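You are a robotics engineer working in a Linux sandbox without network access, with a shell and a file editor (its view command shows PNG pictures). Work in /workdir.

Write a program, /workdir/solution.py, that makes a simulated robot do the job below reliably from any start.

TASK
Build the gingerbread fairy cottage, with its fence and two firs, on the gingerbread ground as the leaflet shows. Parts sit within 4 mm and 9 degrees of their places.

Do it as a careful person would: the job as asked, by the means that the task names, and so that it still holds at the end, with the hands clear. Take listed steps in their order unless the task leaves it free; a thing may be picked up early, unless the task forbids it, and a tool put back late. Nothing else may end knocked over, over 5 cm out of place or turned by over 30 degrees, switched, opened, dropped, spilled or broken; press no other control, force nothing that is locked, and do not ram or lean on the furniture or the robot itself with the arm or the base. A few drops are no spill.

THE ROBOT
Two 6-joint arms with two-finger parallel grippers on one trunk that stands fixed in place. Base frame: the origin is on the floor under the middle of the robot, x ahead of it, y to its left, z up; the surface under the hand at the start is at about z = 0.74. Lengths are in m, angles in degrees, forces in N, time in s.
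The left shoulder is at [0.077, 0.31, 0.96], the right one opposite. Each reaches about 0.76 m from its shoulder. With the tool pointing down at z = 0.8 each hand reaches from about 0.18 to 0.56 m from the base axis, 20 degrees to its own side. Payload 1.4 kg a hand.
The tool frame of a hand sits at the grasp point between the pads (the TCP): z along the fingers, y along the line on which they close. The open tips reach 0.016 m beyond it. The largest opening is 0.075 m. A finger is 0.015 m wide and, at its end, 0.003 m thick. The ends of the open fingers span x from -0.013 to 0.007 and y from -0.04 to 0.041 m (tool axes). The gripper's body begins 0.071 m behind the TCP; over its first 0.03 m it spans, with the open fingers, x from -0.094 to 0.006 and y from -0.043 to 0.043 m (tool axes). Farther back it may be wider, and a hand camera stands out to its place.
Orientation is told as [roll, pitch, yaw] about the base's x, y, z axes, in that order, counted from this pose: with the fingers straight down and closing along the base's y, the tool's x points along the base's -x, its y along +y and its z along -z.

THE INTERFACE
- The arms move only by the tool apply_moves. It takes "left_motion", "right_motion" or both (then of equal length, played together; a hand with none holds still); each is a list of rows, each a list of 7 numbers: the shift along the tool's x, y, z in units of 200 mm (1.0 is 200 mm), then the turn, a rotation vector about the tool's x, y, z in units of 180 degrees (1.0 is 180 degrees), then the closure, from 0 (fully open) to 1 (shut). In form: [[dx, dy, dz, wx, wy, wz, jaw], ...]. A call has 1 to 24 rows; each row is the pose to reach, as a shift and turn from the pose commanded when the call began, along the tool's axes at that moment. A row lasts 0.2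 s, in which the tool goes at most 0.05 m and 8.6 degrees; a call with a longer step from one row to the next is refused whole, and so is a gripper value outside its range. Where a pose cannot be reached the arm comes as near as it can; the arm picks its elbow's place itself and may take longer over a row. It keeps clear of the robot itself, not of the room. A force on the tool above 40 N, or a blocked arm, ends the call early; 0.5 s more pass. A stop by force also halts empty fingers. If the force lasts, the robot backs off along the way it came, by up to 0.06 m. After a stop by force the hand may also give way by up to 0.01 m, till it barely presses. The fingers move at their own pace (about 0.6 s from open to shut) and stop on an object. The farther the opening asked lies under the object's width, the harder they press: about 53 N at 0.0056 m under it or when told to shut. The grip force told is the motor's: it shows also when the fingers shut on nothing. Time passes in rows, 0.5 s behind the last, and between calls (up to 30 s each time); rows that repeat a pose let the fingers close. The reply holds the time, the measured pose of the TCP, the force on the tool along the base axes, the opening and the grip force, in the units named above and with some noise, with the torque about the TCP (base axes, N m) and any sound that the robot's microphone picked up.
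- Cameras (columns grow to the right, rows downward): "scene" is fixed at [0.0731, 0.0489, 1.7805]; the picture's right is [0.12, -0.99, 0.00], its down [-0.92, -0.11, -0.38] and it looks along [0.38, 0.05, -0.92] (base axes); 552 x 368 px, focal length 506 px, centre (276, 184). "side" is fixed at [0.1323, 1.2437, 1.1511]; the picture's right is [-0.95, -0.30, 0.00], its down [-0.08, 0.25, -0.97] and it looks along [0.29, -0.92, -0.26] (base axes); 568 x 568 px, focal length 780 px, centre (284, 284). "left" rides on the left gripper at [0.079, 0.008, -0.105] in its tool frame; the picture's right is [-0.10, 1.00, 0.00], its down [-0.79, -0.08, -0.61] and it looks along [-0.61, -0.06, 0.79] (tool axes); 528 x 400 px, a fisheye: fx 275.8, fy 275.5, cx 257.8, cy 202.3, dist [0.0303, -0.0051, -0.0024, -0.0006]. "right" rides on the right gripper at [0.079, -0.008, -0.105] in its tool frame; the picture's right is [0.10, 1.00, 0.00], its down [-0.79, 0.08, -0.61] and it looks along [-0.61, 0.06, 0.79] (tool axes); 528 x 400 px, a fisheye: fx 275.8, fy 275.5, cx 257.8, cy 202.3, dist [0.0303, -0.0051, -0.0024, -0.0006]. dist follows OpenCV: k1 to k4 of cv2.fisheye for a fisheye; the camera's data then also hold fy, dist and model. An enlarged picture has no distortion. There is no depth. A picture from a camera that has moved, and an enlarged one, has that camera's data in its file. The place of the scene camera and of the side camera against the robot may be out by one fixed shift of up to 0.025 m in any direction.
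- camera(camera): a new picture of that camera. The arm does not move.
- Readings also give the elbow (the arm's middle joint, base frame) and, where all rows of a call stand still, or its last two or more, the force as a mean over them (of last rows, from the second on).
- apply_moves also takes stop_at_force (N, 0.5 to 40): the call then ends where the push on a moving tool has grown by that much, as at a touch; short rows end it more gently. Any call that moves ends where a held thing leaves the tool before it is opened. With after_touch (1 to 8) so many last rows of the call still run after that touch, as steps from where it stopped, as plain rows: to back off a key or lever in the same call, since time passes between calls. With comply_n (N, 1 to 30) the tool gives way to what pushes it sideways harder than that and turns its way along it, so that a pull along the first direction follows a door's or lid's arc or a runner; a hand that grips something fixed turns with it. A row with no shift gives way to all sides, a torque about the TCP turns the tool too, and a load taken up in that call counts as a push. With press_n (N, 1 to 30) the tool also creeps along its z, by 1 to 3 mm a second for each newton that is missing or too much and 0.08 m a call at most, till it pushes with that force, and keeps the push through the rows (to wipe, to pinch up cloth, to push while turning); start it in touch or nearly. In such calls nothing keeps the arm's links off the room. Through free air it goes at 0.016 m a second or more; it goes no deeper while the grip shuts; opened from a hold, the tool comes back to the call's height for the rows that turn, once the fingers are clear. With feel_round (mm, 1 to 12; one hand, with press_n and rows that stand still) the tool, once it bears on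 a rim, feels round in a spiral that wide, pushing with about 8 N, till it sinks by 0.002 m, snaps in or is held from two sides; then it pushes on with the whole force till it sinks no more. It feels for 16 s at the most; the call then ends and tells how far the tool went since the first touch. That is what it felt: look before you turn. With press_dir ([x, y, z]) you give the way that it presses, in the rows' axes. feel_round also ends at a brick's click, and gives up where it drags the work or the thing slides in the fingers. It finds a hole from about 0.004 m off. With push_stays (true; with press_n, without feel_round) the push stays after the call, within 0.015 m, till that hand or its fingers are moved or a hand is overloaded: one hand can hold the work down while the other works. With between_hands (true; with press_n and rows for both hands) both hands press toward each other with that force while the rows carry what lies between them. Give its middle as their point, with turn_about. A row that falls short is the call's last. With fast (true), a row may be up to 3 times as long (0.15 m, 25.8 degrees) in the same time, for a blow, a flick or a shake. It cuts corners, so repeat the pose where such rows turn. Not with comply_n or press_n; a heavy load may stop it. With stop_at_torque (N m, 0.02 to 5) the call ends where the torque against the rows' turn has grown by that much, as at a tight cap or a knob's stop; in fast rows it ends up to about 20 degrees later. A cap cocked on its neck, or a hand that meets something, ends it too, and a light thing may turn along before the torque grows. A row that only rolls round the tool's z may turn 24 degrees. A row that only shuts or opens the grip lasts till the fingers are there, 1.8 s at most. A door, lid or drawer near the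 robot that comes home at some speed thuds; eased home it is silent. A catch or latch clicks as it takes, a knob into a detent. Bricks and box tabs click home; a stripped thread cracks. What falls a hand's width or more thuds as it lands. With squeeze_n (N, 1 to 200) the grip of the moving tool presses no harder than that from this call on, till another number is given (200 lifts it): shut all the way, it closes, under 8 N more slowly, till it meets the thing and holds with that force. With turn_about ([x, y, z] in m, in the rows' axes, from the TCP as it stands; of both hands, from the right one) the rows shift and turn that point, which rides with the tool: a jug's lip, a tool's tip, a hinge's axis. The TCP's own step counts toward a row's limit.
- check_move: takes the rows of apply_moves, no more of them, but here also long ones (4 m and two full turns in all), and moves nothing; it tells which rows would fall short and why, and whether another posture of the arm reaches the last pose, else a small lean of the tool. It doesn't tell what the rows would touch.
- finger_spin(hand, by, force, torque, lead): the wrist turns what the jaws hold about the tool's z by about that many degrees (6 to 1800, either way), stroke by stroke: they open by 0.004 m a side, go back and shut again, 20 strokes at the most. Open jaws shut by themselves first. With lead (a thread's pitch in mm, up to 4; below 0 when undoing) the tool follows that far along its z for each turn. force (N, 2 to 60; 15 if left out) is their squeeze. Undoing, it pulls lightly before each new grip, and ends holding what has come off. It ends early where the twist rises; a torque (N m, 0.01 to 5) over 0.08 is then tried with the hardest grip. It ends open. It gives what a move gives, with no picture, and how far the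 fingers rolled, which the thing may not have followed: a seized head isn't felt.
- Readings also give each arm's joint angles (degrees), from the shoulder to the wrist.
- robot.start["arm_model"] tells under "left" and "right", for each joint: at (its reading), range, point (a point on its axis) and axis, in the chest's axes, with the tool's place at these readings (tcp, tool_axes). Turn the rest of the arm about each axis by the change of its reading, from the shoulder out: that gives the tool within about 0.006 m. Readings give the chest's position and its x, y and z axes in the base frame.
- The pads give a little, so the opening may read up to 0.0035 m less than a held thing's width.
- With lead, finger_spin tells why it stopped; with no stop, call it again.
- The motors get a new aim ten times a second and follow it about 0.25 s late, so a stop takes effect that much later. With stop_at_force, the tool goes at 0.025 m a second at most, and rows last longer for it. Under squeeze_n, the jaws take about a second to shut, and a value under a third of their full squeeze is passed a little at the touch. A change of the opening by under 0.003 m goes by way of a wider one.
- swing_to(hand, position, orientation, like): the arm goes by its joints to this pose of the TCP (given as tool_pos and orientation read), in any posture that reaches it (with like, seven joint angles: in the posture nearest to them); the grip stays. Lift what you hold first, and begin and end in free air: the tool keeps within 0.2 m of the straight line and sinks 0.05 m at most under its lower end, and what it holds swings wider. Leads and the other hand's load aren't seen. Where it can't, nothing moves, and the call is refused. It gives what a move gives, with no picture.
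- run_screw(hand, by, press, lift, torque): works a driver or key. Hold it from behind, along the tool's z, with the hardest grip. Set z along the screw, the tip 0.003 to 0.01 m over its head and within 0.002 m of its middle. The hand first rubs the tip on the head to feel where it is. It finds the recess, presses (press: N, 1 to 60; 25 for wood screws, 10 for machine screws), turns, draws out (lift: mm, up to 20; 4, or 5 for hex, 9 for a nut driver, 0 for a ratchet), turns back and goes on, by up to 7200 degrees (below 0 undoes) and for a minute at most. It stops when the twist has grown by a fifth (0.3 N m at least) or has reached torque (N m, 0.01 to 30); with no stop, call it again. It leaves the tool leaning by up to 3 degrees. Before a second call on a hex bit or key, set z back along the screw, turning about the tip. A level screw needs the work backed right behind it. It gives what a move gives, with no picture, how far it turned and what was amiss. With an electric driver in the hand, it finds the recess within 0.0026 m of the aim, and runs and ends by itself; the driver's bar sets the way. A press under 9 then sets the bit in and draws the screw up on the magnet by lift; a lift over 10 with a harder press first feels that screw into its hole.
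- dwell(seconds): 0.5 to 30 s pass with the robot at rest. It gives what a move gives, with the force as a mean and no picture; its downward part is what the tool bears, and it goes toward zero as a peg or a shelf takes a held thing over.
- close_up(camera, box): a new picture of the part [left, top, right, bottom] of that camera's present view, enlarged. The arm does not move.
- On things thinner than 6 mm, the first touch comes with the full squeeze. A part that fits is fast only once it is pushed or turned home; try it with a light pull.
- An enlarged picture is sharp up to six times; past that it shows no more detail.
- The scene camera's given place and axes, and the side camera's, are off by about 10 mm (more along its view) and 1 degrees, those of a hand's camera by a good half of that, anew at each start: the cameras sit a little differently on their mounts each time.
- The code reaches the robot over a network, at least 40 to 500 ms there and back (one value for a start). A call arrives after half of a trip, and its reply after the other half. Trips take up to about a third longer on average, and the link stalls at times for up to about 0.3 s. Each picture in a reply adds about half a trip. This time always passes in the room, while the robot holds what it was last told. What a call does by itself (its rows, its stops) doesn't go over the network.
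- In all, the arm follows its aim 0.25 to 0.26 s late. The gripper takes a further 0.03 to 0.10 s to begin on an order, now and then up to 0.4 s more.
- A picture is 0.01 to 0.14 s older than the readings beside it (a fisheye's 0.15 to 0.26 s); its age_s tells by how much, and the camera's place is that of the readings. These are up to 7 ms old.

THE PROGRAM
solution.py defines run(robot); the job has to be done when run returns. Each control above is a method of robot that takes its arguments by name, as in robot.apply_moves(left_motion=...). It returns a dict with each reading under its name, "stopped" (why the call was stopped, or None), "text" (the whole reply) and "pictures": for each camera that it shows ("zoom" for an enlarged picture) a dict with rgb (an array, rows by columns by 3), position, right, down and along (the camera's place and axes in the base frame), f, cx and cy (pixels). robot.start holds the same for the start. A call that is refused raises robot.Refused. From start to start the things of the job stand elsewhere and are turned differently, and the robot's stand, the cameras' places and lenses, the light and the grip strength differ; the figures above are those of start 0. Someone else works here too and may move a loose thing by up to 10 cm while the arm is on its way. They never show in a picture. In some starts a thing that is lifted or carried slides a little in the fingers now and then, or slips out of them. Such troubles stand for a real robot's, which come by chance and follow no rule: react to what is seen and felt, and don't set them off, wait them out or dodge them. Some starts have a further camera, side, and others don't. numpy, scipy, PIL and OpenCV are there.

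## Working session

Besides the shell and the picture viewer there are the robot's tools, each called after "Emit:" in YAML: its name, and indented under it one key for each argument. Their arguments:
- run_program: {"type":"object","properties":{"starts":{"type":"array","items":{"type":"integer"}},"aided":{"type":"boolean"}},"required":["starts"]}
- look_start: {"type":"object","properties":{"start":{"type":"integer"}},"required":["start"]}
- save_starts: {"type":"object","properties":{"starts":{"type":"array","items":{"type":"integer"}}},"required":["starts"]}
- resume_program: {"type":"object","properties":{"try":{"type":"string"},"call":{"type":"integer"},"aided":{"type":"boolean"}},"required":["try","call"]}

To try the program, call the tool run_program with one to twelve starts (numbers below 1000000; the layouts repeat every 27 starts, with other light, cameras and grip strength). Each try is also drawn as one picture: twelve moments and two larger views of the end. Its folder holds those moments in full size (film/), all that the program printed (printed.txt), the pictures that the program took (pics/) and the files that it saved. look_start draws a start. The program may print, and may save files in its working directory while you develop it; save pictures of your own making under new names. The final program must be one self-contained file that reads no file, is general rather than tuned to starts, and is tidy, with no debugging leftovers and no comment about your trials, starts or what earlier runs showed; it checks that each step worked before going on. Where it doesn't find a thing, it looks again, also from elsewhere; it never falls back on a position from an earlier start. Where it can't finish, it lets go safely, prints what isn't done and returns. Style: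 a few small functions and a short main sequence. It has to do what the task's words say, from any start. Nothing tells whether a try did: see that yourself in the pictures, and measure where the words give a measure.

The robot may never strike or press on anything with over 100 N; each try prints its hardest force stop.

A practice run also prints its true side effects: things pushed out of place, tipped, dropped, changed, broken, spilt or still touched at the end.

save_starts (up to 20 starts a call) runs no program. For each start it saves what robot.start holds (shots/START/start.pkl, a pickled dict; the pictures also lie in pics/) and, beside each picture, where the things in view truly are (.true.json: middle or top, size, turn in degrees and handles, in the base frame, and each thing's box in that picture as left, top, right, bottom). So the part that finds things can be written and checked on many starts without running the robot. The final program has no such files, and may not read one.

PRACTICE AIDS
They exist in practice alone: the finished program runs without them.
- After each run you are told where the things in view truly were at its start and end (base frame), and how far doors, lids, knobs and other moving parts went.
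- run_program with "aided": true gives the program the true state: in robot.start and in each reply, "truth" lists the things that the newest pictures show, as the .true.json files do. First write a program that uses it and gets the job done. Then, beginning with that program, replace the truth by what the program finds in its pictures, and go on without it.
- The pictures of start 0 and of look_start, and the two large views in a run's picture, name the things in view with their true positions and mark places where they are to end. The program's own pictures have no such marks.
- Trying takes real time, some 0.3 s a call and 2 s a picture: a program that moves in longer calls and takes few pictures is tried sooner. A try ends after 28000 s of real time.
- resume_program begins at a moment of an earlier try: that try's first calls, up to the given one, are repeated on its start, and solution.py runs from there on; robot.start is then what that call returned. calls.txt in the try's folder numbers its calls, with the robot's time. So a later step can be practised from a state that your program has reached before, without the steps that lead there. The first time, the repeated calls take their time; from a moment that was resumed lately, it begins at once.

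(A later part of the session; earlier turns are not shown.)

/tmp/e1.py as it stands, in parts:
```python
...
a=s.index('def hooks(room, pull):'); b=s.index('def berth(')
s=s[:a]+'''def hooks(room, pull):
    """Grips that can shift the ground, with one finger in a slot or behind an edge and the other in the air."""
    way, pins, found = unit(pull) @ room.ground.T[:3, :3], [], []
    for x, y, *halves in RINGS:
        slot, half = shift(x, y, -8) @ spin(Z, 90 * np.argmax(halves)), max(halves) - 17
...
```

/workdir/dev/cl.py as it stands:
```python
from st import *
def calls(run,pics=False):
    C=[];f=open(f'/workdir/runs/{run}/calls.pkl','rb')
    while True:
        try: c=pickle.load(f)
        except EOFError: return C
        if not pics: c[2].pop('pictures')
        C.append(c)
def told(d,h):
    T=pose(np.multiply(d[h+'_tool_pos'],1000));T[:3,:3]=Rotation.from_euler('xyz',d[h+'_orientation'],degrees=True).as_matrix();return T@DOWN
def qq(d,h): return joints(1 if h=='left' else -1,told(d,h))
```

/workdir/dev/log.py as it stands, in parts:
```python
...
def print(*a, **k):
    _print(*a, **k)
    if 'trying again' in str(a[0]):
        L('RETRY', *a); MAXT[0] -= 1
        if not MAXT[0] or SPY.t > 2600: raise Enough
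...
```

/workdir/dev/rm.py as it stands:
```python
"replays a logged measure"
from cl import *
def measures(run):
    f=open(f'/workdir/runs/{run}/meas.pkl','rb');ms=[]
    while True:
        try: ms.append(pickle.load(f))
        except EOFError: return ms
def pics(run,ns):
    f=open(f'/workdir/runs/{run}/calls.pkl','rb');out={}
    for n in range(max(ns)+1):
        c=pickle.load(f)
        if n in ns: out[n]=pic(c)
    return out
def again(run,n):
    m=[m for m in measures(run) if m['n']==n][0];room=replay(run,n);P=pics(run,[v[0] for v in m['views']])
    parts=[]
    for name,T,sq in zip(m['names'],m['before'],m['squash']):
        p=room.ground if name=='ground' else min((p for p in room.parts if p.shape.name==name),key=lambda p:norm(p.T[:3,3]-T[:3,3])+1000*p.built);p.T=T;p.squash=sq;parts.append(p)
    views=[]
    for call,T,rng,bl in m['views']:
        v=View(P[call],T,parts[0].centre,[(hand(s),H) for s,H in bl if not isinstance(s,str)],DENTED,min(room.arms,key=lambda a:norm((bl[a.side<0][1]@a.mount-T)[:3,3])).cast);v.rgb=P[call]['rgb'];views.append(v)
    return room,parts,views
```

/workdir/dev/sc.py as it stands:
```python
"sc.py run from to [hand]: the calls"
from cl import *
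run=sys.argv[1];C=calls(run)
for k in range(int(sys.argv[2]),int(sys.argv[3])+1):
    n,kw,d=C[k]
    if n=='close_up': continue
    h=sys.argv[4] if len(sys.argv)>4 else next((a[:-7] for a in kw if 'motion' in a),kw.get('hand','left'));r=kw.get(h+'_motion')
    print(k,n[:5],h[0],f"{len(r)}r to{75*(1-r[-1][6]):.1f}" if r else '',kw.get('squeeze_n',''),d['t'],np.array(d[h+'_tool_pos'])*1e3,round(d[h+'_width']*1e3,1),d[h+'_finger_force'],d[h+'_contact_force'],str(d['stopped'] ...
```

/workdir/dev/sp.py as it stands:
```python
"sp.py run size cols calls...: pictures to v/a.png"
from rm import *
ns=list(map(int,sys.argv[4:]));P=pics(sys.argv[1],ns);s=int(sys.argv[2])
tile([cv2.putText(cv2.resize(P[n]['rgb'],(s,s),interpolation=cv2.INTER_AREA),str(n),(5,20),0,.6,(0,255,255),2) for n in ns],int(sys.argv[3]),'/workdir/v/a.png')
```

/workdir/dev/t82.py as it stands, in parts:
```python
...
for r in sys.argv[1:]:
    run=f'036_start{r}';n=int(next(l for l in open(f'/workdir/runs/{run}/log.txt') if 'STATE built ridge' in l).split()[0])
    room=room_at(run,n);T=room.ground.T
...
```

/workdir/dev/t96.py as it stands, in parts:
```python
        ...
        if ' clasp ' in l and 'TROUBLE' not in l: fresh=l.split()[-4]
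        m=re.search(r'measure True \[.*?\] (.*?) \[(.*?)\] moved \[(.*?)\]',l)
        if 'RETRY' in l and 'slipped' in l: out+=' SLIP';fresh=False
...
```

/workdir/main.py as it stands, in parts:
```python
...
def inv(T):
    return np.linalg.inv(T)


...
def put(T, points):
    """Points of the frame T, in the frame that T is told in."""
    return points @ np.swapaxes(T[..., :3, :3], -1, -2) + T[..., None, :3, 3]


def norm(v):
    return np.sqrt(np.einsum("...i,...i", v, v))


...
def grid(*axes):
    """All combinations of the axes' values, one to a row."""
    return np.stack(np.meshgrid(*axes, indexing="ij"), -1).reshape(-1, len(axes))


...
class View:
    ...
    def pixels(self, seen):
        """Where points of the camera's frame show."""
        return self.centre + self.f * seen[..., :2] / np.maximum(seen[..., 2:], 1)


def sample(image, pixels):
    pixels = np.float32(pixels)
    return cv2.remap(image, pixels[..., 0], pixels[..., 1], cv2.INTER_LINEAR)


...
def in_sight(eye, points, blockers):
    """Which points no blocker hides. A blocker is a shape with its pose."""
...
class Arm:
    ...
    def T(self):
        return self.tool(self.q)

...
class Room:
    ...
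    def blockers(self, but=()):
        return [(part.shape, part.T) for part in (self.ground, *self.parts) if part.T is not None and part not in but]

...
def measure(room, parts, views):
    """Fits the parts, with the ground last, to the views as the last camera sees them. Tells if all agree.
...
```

```bash
cd /workdir/dev && python3 sc.py 053_start188 487 546 right | cut -c1-170
```

```text
487 apply r 12r to25.0  1026.0 [ 335.3 -294.   772.8] 25.3 0.6 [-9.5, -3.2, 19.6]  
488 apply r 12r to25.0  1029.0 [ 346.7 -291.9  775.2] 25.2 0.6 [-6.8, -2.0, 14.8]  
489 apply r 12r to25.0  1032.1 [ 344.9 -292.3  773.8] 25.2 0.4 [-10.3, -2.9, 18.1]  
490 apply r 12r to25.0  1035.1 [ 350.2 -292.5  773.1] 25.2 0.3 [-6.3, -2.5, 12.6]  
491 apply r 10r to9.5 2 1039.2 [ 355.8 -289.7  773.1] 12.6 1.5 [-1.9, 0.0, 5.5]  
492 apply r 5r to9.5  1041.1 [ 349.9 -291.5  798.8] 12.3 0.0 [-3.4, -0.7, 0.5] stopped in row 5 (right hand): the held thing left the tool; 
493 dwell r   1043.8 [ 349.9 -291.5  798.9] 8.6 0.0 [-0.7, 0.3, -0.4]  
494 swing r   1044.7 [ 349.9 -291.7  799. ] 8.6 0.0 [0.2, 0.1, 0.5]  
495 apply r   1047.0 [ 349.9 -291.7  798.9] 8.6 0.1 [-0.5, -0.5, 0.4]  
497 apply r 7r to9.5  1049.5 [ 389.8 -317.7  846.3] 8.6 0.0 [-0.8, -0.4, 0.2]  
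499 apply r   1052.9 [ 389.9 -317.7  846.4] 8.6 0.1 [-1.1, -0.5, -0.3]  
500 apply r 6r to25.0  1054.7 [ 353.9 -299.2  798.1] 24.8 0.0 [1.2, 0.4, -0.4]  
502 apply r 2r to25.0  1056.0 [ 353.6 -300.3  797.1] 24.8 0.0 [0.9, 0.2, 0.7]  
503 apply r 3r to25.0  1057.3 [ 361.9 -296.4  780.4] 24.8 0.1 [-1.4, 0.3, 1.1]  
504 apply r 12r to25.0  1060.4 [ 365.1 -294.3  772.2] 24.9 0.4 [-6.7, -1.8, 11.8]  
505 apply r 12r to25.0  1063.4 [ 363.2 -294.2  771. ] 24.9 0.2 [-5.6, -3.7, 11.4]  
506 apply r 12r to25.0  1066.5 [ 369.1 -292.9  772. ] 24.9 0.4 [-4.7, -1.3, 8.7]  
507 apply r 12r to25.0  1069.6 [ 367.7 -295.8  768.8] 24.9 0.8 [-5.9, -2.0, 10.0]  
508 apply r 10r to9.5 2 1073.1 [ 373.9 -292.8  769.1] 11.7 1.3 [-2.7, -0.4, 5.0]  
509 apply r 5r to9.5  1074.7 [ 371.5 -294.5  791.2] 10.1 0.0 [0.0, -0.8, 0.7] stopped in row 5 (right hand): the held thing left the tool; 
510 dwell r   1077.4 [ 371.6 -294.4  791.3] 10.1 0.0 [-0.4, 0.8, -0.5]  
511 swing r   1078.2 [ 371.5 -294.2  791.3] 10.1 0.1 [-0.6, -0.2, -0.4]  
512 apply r   1081.4 [ 371.5 -294.2  791.3] 10.1 0.1 [1.1, -0.3, -0.4]  
514 apply r 7r to9.5  1084.0 [ 362.1 -307.2  836.2] 10.1 0.0 [1.7, -0.3, -0.9]  
516 apply r   1088.0 [ 362.1 -307.1  836.1] 10.1 0.1 [0.2, -0.5, -0.3]  
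517 apply r 7r to25.0  1090.2 [ 348.1 -296.1  815.2] 25.1 0.0 [1.0, 0.7, -0.3]  
519 apply r 3r to25.0  1091.7 [ 348.6 -302.   812.9] 25.1 0.2 [-0.1, 0.4, 1.1]  
520 apply r 4r to25.0  1093.1 [ 360.5 -294.3  797.7] 25.1 0.1 [-1.5, -0.2, 0.9]  
521 apply r 12r to25.0  1096.2 [ 368.9 -289.6  788.3] 25.1 0.0 [-1.5, -0.1, 1.2]  
522 apply r 10r to9.5 2 1099.7 [ 369.9 -289.3  788.6] 8.2 0.0 [0.4, -1.2, 0.4]  
523 apply r 1r to18.5  1100.5 [ 369.9 -289.5  788.6] 18.2 0.0 [0.5, -0.1, 1.2]  
524 apply r 10r to9.4 2 1103.5 [ 370.  -289.4  788.6] 8.8 0.1 [-0.3, -0.4, -1.0]  
525 apply r 1r to18.5  1104.6 [ 369.9 -289.5  788.6] 19.1 0.1 [-0.9, -0.7, 0.4]  
526 apply r 10r to9.2 2 1108.1 [ 369.9 -289.5  788.5] 9.5 0.1 [-0.3, -0.6, -1.1]  
527 apply r 1r to18.5  1108.9 [ 369.9 -289.6  788.5] 18.9 0.0 [0.2, -0.4, 0.1]  
528 apply r 1r to18.5  1109.8 [ 369.9 -289.6  788.5] 18.9 0.1 [-0.7, -0.1, -0.4]  
529 apply r 4r to18.5  1111.2 [ 369.9 -289.6  788.5] 18.9 0.0 [-0.4, -0.2, -0.3]  
530 apply r 1r to50.0  1112.3 [ 369.6 -289.6  788.7] 49.8 0.0 [-0.5, -0.7, -1.0]  
531 apply r 7r to50.0  1114.3 [ 348.9 -301.8  812.5] 49.8 0.1 [1.4, 0.2, -0.2]  
532 apply r   1117.3 [ 348.9 -301.8  812.4] 49.8 0.0 [1.5, -0.5, 0.1]  
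534 apply r 10r to50.0  1120.4 [ 360.1 -330.   857.8] 49.8 0.0 [-0.6, -0.1, -0.5]  
536 apply r   1124.3 [ 360.2 -330.   857.9] 49.8 0.0 [-0.3, 0.4, 0.1]  
537 apply r 7r to25.0  1126.4 [ 333.5 -324.1  794.7] 24.6 0.0 [0.1, 0.7, 2.0]  
539 apply r 2r to25.0  1127.7 [ 333.5 -323.2  794.8] 24.6 0.0 [-0.4, 0.6, 0.7]  
540 apply r 3r to25.0  1129.0 [ 340.1 -313.9  777.4] 24.6 0.1 [-1.5, 1.6, 1.2]  
541 apply r 12r to25.0  1132.1 [ 343.2 -307.7  764.4] 24.6 0.0 [0.0, 0.6, 0.5]  
542 apply r 10r to9.5 2 1135.5 [ 342.6 -306.9  762.7] 9.1 0.1 [0.0, -0.5, -0.7]  
543 apply r 1r to18.5  1136.6 [ 342.8 -306.7  762.7] 18.2 0.1 [-1.2, 0.0, 0.1]  
544 apply r 10r to9.4 2 1139.7 [ 342.9 -306.9  762.8] 8.7 2.8 [0.0, 0.1, 0.1]  
545 apply r 5r to9.4  1141.3 [ 340.7 -306.7  796.1] 8.7 2.4 [0.5, 0.0, -0.4]  
546 apply r 14r to9.4  1145.0 [521.3  12.4 931.7] 8.7 3.1 [-0.4, 0.0, -0.2]  
```

```bash
cd /workdir && for r in runs/05[0-3]_* runs/04[5-9]_*; do [ -f $r/log.txt ] && echo "$(basename $r) $(grep -E 'clasp 12|RETRY.*roll' $r/log.txt | sed 's/.*clasp 12 -> /[/; s/.*RETRY.*slipped.*/SLIP/; s/.*RETRY.*missed.*/MISS/; s/.*RETRY.*/x/' | tr '\n' ' ') | otherslips $(grep RETRY $r/log.txt | grep -v roll | grep -c slipped)"; done | grep '\['
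```

```text
050_start110 [10.8 4.4  | otherslips 1
050_start21 [11.7 1.7  | otherslips 1
050_start22 [10.9 3.5  | otherslips 0
050_start23 [10.6 4.2 [10.8 3.7  | otherslips 0
050_start24 [10.1 6.1 [10.0 5.4  | otherslips 0
050_start68 [10.0 6.2  | otherslips 0
050_start73 [10.6 3.9  | otherslips 0
050_start87 [11.7 1.2 SLIP [10.5 4.7  | otherslips 0
052_start100 [11.0 2.6  | otherslips 0
052_start114 [9.3 7.3  | otherslips 0
052_start25 [10.9 2.6  | otherslips 0
052_start26 [14.2 2.3 SLIP [18.7 0.2 MISS [18.3 0.0 MISS [10.3 4.5  | otherslips 0
052_start51 [9.7 5.6 [11.5 1.8  | otherslips 0
052_start54 [10.1 4.9  | otherslips 0
052_start74 [10.8 4.4 x x x x x x x x x x  | otherslips 0
053_start142 [10.7 3.8 [10.4 5.3  | otherslips 0
053_start146 [9.0 6.9  | otherslips 1
053_start148 [11.0 3.0 SLIP [9.8 1.5 SLIP x [10.3 2.2 SLIP [9.8 0.9  | otherslips 1
053_start155 [10.7 3.8 [9.8 7.0  | otherslips 1
053_start157 [9.4 6.8  | otherslips 0
053_start164 [9.5 6.2 [10.3 5.5  | otherslips 0
053_start181 [9.2 7.5  | otherslips 0
053_start188 [12.6 1.5 SLIP [11.7 1.3 SLIP [18.9 0.0 MISS [8.7 2.8 x [18.5 0.1 MISS [9.2 3.1  | otherslips 0
```

```bash
cd /workdir/dev && python3 sc.py 053_start148 80 86 right | cut -c1-150;  python3 sc.py 053_start148 465 530 left | cut -c1-150 | grep -v dwell; python3 sp.py 053_start148 380 4 454 463 481 488; cp ../v/a.png /tmp/1.png; python3 sp.py 053_start188 380 4 484 501 518 538; python3 -c "
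import cv2,numpy as np
cv2.imwrite('/workdir/v/a.png',np.vstack([cv2.imread('/tmp/1.png'),cv2.imread('/workdir/v/a.png')]))"
```

```text
80 apply r 3r to25.0  170.9 [305.1  -0.2 772.7] 25.2 0.1 [0.9, 0.3, -0.1]  
81 apply r 12r to25.0  173.9 [304.9  -1.  757.5] 25.2 0.1 [-0.2, 0.0, 2.3]  
82 apply r 10r to9.5 2 177.4 [304.7  -1.5 757.5] 11.0 3.0 [-1.4, -1.0, 1.9]  
83 apply r 5r to9.5  179.0 [303.   -4.1 786.3] 11.0 3.1 [-0.1, 0.3, -0.6]  
84 apply r 6r to9.5  183.8 [ 366.  -196.2  815.7] 10.3 0.1 [-0.8, 0.2, -0.5] stopped in row 6 (right hand): the held thing left the tool; 
85 dwell r   186.4 [ 366.1 -196.2  815.8] 10.3 0.1 [-1.2, -0.8, 0.8]  
86 swing r   187.3 [ 366.  -196.2  815.8] 10.3 0.2 [0.0, 0.6, -0.6]  
465 apply l 3r to25.0  901.6 [ 364.6 -105.6  785.3] 23.9 0.0 [-0.6, 0.6, 0.7]  
466 apply l 12r to25.0  904.7 [ 367.6 -107.9  770.2] 23.9 0.1 [-1.4, 1.5, -0.4]  
467 apply l 10r to9.5 2 906.7 [ 367.8 -109.5  770. ] 12.9 0.5 [4.8, -5.1, -1.0] stopped in row 3 (left hand): the held thing left the tool;  
469 swing l   910.2 [ 367.8 -108.6  768.6] 9.8 1.7 [0.8, -1.7, -0.1]  
470 apply l 10r to9.5 2 912.9 [ 367.8 -108.5  768.6] 9.8 1.5 [0.2, -0.9, 0.2]  
471 apply l 5r to9.5  914.5 [ 367. -105.  799.] 9.7 0.5 [-4.1, 5.1, -0.6]  
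472 apply l 9r to9.5  915.8 [384.1 -94.8 823.9] 9.6 0.0 [-1.1, -0.9, 0.2] stopped in row 3 (left hand): the held thing left the tool;  
474 swing l   919.3 [382.4 -94.4 822.6] 9.6 0.1 [0.6, -0.7, 1.6]  
475 apply l 16r to9.5  923.4 [288.5 285.7 978.3] 9.6 0.1 [0.9, 0.3, -0.5]  
477 apply l   927.5 [288.5 285.7 978.3] 9.6 0.0 [1.5, -0.2, -0.6]  
479 apply l   931.6 [288.5 285.7 978.3] 9.6 0.1 [1.0, -0.8, 0.0]  
480 apply l 18r to25.0  936.1 [366.8 -81.9 850.5] 25.0 0.0 [-1.6, 2.0, 0.5]  
482 apply l 12r to25.0  939.7 [ 312.   269.8 1036.7] 25.0 0.0 [0.5, -0.7, 0.5]  
484 apply l   943.5 [ 312.   269.8 1036.7] 25.0 0.1 [0.3, -0.1, 0.7]  
486 apply l   947.9 [ 311.9  269.8 1036.7] 25.0 0.1 [-0.2, 0.7, 1.4]  
487 apply l 13r to25.0  951.2 [347.8 -89.7 805.7] 25.0 0.1 [0.0, -0.4, 0.5]  
489 apply l 2r to25.0  952.5 [351.2 -90.3 799.7] 25.0 0.0 [-1.9, 1.4, -0.3]  
490 apply l 3r to25.0  953.8 [357.4 -94.9 781.2] 25.0 0.0 [-1.7, 2.4, 1.2]  
491 apply l 12r to25.0  956.8 [363.2 -98.6 766.8] 25.0 0.0 [-1.4, 0.9, 0.0]  
492 apply l 10r to9.5 2 960.5 [363.4 -98.9 765.2] 10.3 2.2 [-0.7, 0.5, 0.6]  
493 apply l 5r to9.5  963.0 [362.9 -98.7 798.3] 9.5 0.1 [1.3, -1.1, -0.7] stopped in row 5 (left hand): the held thing left the tool;  
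495 swing l   966.5 [362.6 -98.7 798.2] 9.5 0.1 [1.2, -1.5, 0.7]  
496 apply l 12r to9.5  969.7 [ 301.5  254.4 1031.1] 9.5 0.1 [1.5, -0.9, 0.8]  
498 apply l   974.0 [ 301.5  254.4 1031.1] 9.5 0.0 [0.8, -2.0, 1.3]  
500 apply l   978.8 [ 301.4  254.3 1031. ] 9.5 0.1 [1.1, -0.2, -0.4]  
501 apply l 13r to25.0  982.1 [ 376.9 -115.5  796.3] 24.6 0.1 [1.4, -0.9, 1.5]  
503 apply l 3r to25.0  983.6 [ 379.2 -115.   793. ] 24.6 0.0 [-1.5, 2.2, 0.1]  
504 apply l 3r to25.0  984.9 [ 384.3 -120.3  773.9] 24.6 0.1 [-0.4, 0.9, 1.0]  
505 apply l 12r to25.0  987.9 [ 389.3 -123.4  759.7] 24.6 0.0 [-3.5, 4.9, 0.1]  
506 apply l 10r to9.5 2 991.6 [ 390.7 -124.5  759.6] 9.8 0.9 [-0.1, -1.2, 0.4]  
507 apply l 5r to9.5  993.3 [ 389.2 -122.5  787.2] 9.8 1.0 [-0.9, 0.3, -1.0]  
508 apply l 9r to9.5  995.8 [451.6 139.5 919.9] 9.8 1.0 [1.8, -0.5, 0.9]  
509 apply l   999.5 [451.8 140.  919.8] 9.8 1.3 [-0.4, 0.3, 0.3]  
512 apply l 7r to9.5  1002.4 [467.6 142.8 910.2] 9.8 0.9 [1.9, -0.4, 1.5]  
513 apply l 12r to9.5  1005.4 [471.  144.7 898.3] 9.8 1.2 [-4.9, 0.7, 1.1]  
514 apply l 12r to9.5  1008.5 [469.5 143.1 898.5] 9.8 1.2 [0.5, 0.3, 1.6]  
515 apply l 12r to9.5  1011.6 [470.3 142.6 897.8] 9.8 0.7 [0.3, 1.1, 1.8]  
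518 apply l   1015.6 [470.2 142.7 897.7] 9.8 0.6 [0.4, 0.4, 2.1]  
520 apply l   1018.6 [470.2 142.6 897.6] 9.8 1.2 [1.2, -0.1, 2.8]  
522 apply l 6r to9.5  1020.9 [465.4 143.4 916.1] 9.8 1.1 [1.0, -0.3, 0.4]  
523 apply l 2r to9.5  1022.0 [467.1 142.8 910.1] 9.8 0.7 [-4.1, 1.1, -1.1]  
524 apply l 12r to9.5  1025.1 [467.7 141.1 898.4] 9.8 1.0 [0.0, 1.8, 3.7]  
527 apply l 1r to9.5  1026.7 [468.2 141.5 899.1] 9.8 1.0 [-2.8, 0.5, -0.3]  
528 apply l 4r to15.3  1028.3 [468.9 141.2 899.6] 14.7 0.0 [1.0, 0.6, 0.9]  
529 apply l 1r to17.0  1029.7 [469.1 141.7 899.4] 16.9 0.1 [-0.4, 1.1, 1.3]  
530 apply l 6r to17.0  1031.6 [455.4 153.5 926.4] 16.9 0.0 [-0.1, -0.2, -0.1]  
```

View /workdir/v/a.png

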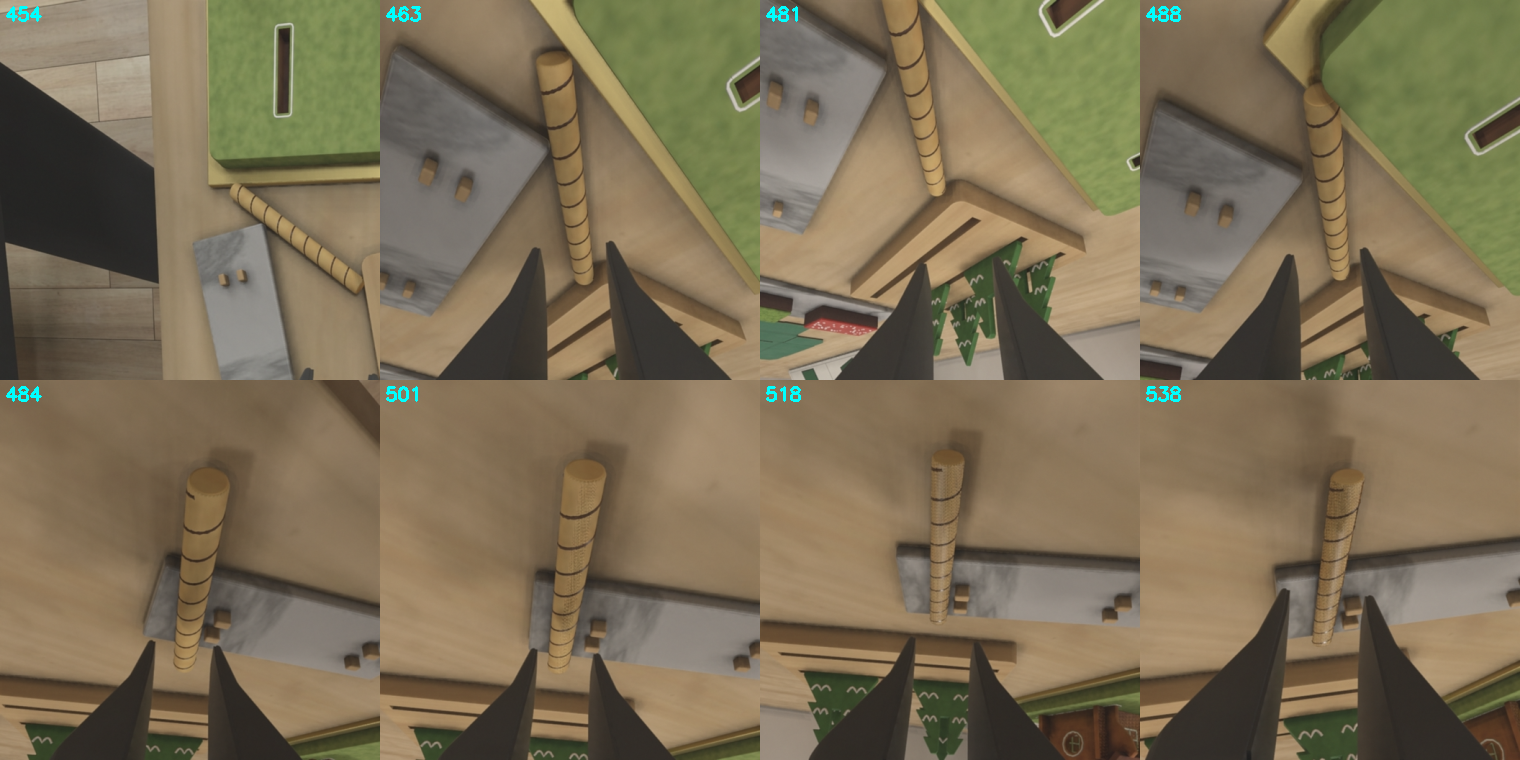

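```bash
cd /workdir && grep -n "class View" -A32 src/30_vision.py; grep -n "^def sample" -A8 src/30_vision.py;  grep -n "^def in_sight" -A12 src/*.py | cut -d- -f3-; grep -n "^def snap" -A10 src/60_look.py;  grep -n "^def vantage" -A28 src/60_look.py; cat dev/t111.py
```

```text
10:class View:
11-    """An undistorted picture with the pose of its camera, and the hands and other things that may hide something."""
12-
13-    def __init__(self, picture, T, target, hands=(), colours=COLOURS, cast=(0, 0)):
14-        self.T, self.f, self.centre = T, float(picture["f"]), np.float32([picture["cx"], picture["cy"]])
15-        self.range, self.colours = norm(target - T[:3, 3]), colours
16-        self.hands = self.blockers = list(hands)
17-        rgb = cv2.GaussianBlur(np.float32(picture["rgb"]), (0, 0), 0.8)
18-        red, green, blue = cv2.split(np.log(rgb + 3))
19-        self.layers = cv2.merge([red - green - float(cast[0]), green - blue - float(cast[1]), green / 2, np.log(rgb[..., 2] + 30)])
20-
21-    def pixels(self, seen):
22-        """Where points of the camera's frame show."""
23-        return self.centre + self.f * seen[..., :2] / np.maximum(seen[..., 2:], 1)
24-
25-
26-def sample(image, pixels):
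27-    pixels = np.float32(pixels)
28-    return cv2.remap(image, pixels[..., 0], pixels[..., 1], cv2.INTER_LINEAR)
29-
30-
31-def likeness(layers, colour):
32-    """From 0 to 1, how well a colour matches a material."""
33-    *wanted, leeway = colour
34-    return 1 / (1 + (norm(layers[..., :2] - np.float32(wanted)) / leeway) ** 4)
35-
36-
37-def in_sight(eye, points, blockers):
38-    """Which points no blocker hides. A blocker is a shape with its pose."""
39-    free = np.ones(len(points), bool)
40-    for shape, T in blockers:
41-        local = put(inv(T), np.r_[points, [eye]])
42-        start, way, length = local[:-1], unit(local[-1] - local[:-1]), norm(local[-1] - local[:-1]) - 35
26:def sample(image, pixels):
27-    pixels = np.float32(pixels)
28-    return cv2.remap(image, pixels[..., 0], pixels[..., 1], cv2.INTER_LINEAR)
29-
30-
31-def likeness(layers, colour):
32-    """From 0 to 1, how well a colour matches a material."""
33-    *wanted, leeway = colour
34-    return 1 / (1 + (norm(layers[..., :2] - np.float32(wanted)) / leeway) ** 4)
src/30_vision.py:37:def in_sight(eye, points, blockers):
    """Which points no blocker hides. A blocker is a shape with its pose."""
    free = np.ones(len(points), bool)
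    for shape, T in blockers:
        local = put(inv(T), np.r_[points, [eye]])
        start, way, length = local[:-1], unit(local[-1] - local[:-1]), norm(local[-1] - local[:-1]) - 35
        nearest = np.einsum("ni,ni->n", shape.middle - start, way)
        near = np.nonzero(free & (norm(start + nearest[:, None] * way - shape.middle) < shape.radius))[0]
        steps = (nearest[near, None] + np.arange(-shape.radius, shape.radius, 5)).clip(3, length[near, None])
        free[near] = shape.distance(start[near, None] + steps[..., None] * way[near, None]).min(1) > -1
    return free


3:def snap(room, arm, target, radius):
4-    picture, hands = arm.photo(target, radius), [(hand(round(each.width)), each.T) for each in room.arms]
5-    return View(picture, arm.T @ arm.mount, target, hands, DENTED if room.handled else COLOURS, arm.cast)
6-
7-
8-def rows_between(q, others):
9-    """Roughly how many rows the way between postures takes."""
10-    return np.abs((others - q) / (5, 5, 6, 8, 8, 8)).max(-1)
11-
12-
13-def free_stands(room, arm, target, near, far, count=120):
32:def vantage(room, arm, parts, target, radius, eyes_before=()):
33-    """Moves the camera to where it tells most about the parts, beyond what earlier pictures tell."""
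34-    q, eyes = free_stands(room, arm, target, max(170, 2.2 * radius), max(330, 3.5 * radius), 200)
35-    other = room.other(arm)
36-    blockers = room.blockers(but=parts) + [(part.shape, part.T) for part in parts] + [(other.hand, other.T)]
37-    told = np.array([[insight(part.shape, part.T, eye, blockers, target, radius) for part in parts] for eye in [*eyes_before, *thin(eyes, 45)]])
38-    merit = np.linalg.slogdet(0.3 * np.eye(6) + told[:len(eyes_before)].sum(0) + told[len(eyes_before):])[1].sum(1)
39-    q = thin(q, 45)
40-    room.travel(arm, q[np.argmax(merit - 0.04 * rows_between(arm.q, q))], rest=1)
41-
42-
43-def calibrate(room, sightings):
44-    """Finds the ground's pose, and each arm's joint offsets, camera mount and base, that explain the sightings."""
45-    first = room.ground.T
46-    usual = np.r_[0, 0.6, np.zeros(14), -0.55, 0]
47-    leeway = np.r_[0.7, 0.5, 0.6, 4, 3, 3.5, 5, 5, 9, 0.5, 0.5, 0.5, 20, 10, 5, 0.5, 0.4, 0.1]
48-
49-    def errors(numbers):
50-        T = room.ground.T = first @ nudge(numbers[36:])
51-        rows = [numbers[:36], [(T[2, 3] - LAWN) / 0.5], T[:2, 2] / 0.002]
52-        for arm, own in zip(room.arms, usual + leeway * numbers[:36].reshape(2, 18)):
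53-            foot = shift(60, 300 * arm.side, 960)
54-            arm.offset, arm.mount, arm.base = own[:6], arm.told_mount @ nudge(own[6:12]), foot @ nudge(own[12:]) @ inv(foot)
55-            rows.append((arm.tool(REST) - arm.told(REST))[:3, 3] / 6)
56-            if sightings[arm]:
57-                q, seen = map(np.array, zip(*sightings[arm]))
58-                rows.append((gap(T, arm.tool(q) @ arm.mount @ seen) / np.repeat([0.7, 0.15], 3)).ravel())
59-        return np.concatenate(rows)
60-
"t111.py run n: overlay of a measure, from the nominal place"
from rm import *
run=sys.argv[1];out=[]
for n in map(int,sys.argv[2:]):
    room,parts,views=again(run,n)
    part=parts[0];T0=room.ground.T@twin_of(room,part,part.T)
    views=masked(room,views,but=parts)
    for name,T in (('before',part.T),('place',T0)):
        fitted,ag=fit([(p.shape,t,doubt(p),p.squash) for p,t in zip(parts,[T,level(room.ground.T)])],views)
        print(n,name,np.array2string(ag,precision=2).replace('\n',''),gap(fitted[1]@inv(room.ground.T)@T0@pose(part.shape.middle),fitted[0]@pose(part.shape.middle)))
    for v in views:
        im=cv2.resize(v.rgb,None,fx=1,fy=1).copy()
        g,_=fit([(GROUND,fitted[1],(6,6,6,2,2,3),FIRM)],[v])
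        T=g[0]@inv(fitted[1])@fitted[0]
        for icing,c,rows in features(part.shape,T,v.T[:3,3],v.blockers):
            for x,y in v.pixels(put(inv(v.T)@T,rows[:,0])): cv2.circle(im,(int(x),int(y)),1,(255,0,0) if icing else (0,0,255),-1)
        c=v.pixels(put(inv(v.T),part.centre[None]))[0];r=v.f*62/norm(part.centre-v.T[:3,3])
        out.append(cv2.resize(cv2.getRectSubPix(im,(int(2*r),int(2*r)),tuple(map(float,c))),(400,400),interpolation=cv2.INTER_CUBIC))
while len(out)%4: out.append(out[0]*0)
cv2.imwrite('/workdir/v/a.png',np.vstack([np.hstack(out[k:k+4]) for k in range(0,len(out),4)])[...,::-1])
```

```bash
cd /workdir/dev && cat > t124.py <<'EOF'
from rm import *
out=[]
cases=[('053_start188',481),('053_start188',484),('053_start148',460),('053_start148',463),('052_start74',429),('052_start74',432)]
import re
for run in '052_start26 050_start87 053_start164 053_start155 053_start157 053_start146 052_start54 052_start25 050_start21 050_start23'.split():
    for l in open(f'/workdir/runs/{run}/log.txt'):
        if 'measure True' in l and 'ridge roll' in l: cases.append((run,int(l.split()[0])));break
def clutter(room,part,view):
    across,along=np.arange(-26,27),np.arange(-64,65)
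    points=put(part.T,grid(across,(-3,),along))
    layers=sample(view.layers,view.pixels(put(inv(view.T),points)).reshape(len(across),-1,2))[...,:3]
    smooth=cv2.GaussianBlur(layers,(0,0),0.8)
    edges=np.hypot(*norm(np.array(np.gradient(smooth,axis=(0,1)))*(1,1,1)))
    shown=in_sight(view.T[:3,3],points,view.hands+room.blockers()).reshape(edges.shape)
    shown=cv2.erode(np.uint8(shown),np.ones((9,9)))
    return edges*shown,sample(view.rgb,view.pixels(put(inv(view.T),points)).reshape(len(across),-1,2))
for run,n in cases:
    room,parts,views=again(run,n);part=parts[0];M.measure(room,parts,views)
    e,im=clutter(room,part,views[-1])
    a=np.hstack([im.transpose(1,0,2),np.repeat((e.T/0.08*255).clip(0,255).astype('u1')[...,None],3,2)]);a=cv2.resize(a,None,fx=2,fy=2).copy()
    cv2.putText(a,run[9:]+':'+str(n),(2,12),0,0.45,(255,255,0));out.append(a)
    print(run,n,[int(1000*np.percentile(e[:,k-9:k+10],97)) for k in range(24,105,20)])
while len(out)%8: out.append(out[0]*0)
cv2.imwrite('/workdir/v/a.png',np.vstack([np.hstack(out[k:k+8]) for k in range(0,len(out),8)])[...,::-1])
EOF
python3 t124.py
```

```text
053_start188 481 [83, 111, 67, 52, 34]
053_start188 484 [95, 112, 73, 82, 16]
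053_start148 460 [121, 88, 30, 19, 40]
053_start148 463 [105, 82, 27, 14, 15]
052_start74 429 [29, 41, 57, 99, 104]
052_start74 432 [10, 11, 58, 118, 26]
052_start26 420 [20, 77, 96, 126, 67]
050_start87 445 [23, 27, 31, 34, 36]
053_start164 396 [93, 96, 114, 122, 114]
053_start155 86 [104, 100, 49, 54, 102]
053_start157 361 [27, 35, 33, 23, 24]
053_start146 449 [15, 20, 21, 17, 16]
052_start54 504 [75, 83, 33, 41, 77]
052_start25 395 [17, 13, 14, 79, 55]
050_start21 387 [76, 36, 104, 69, 73]
050_start23 92 [148, 155, 103, 30, 30]
```

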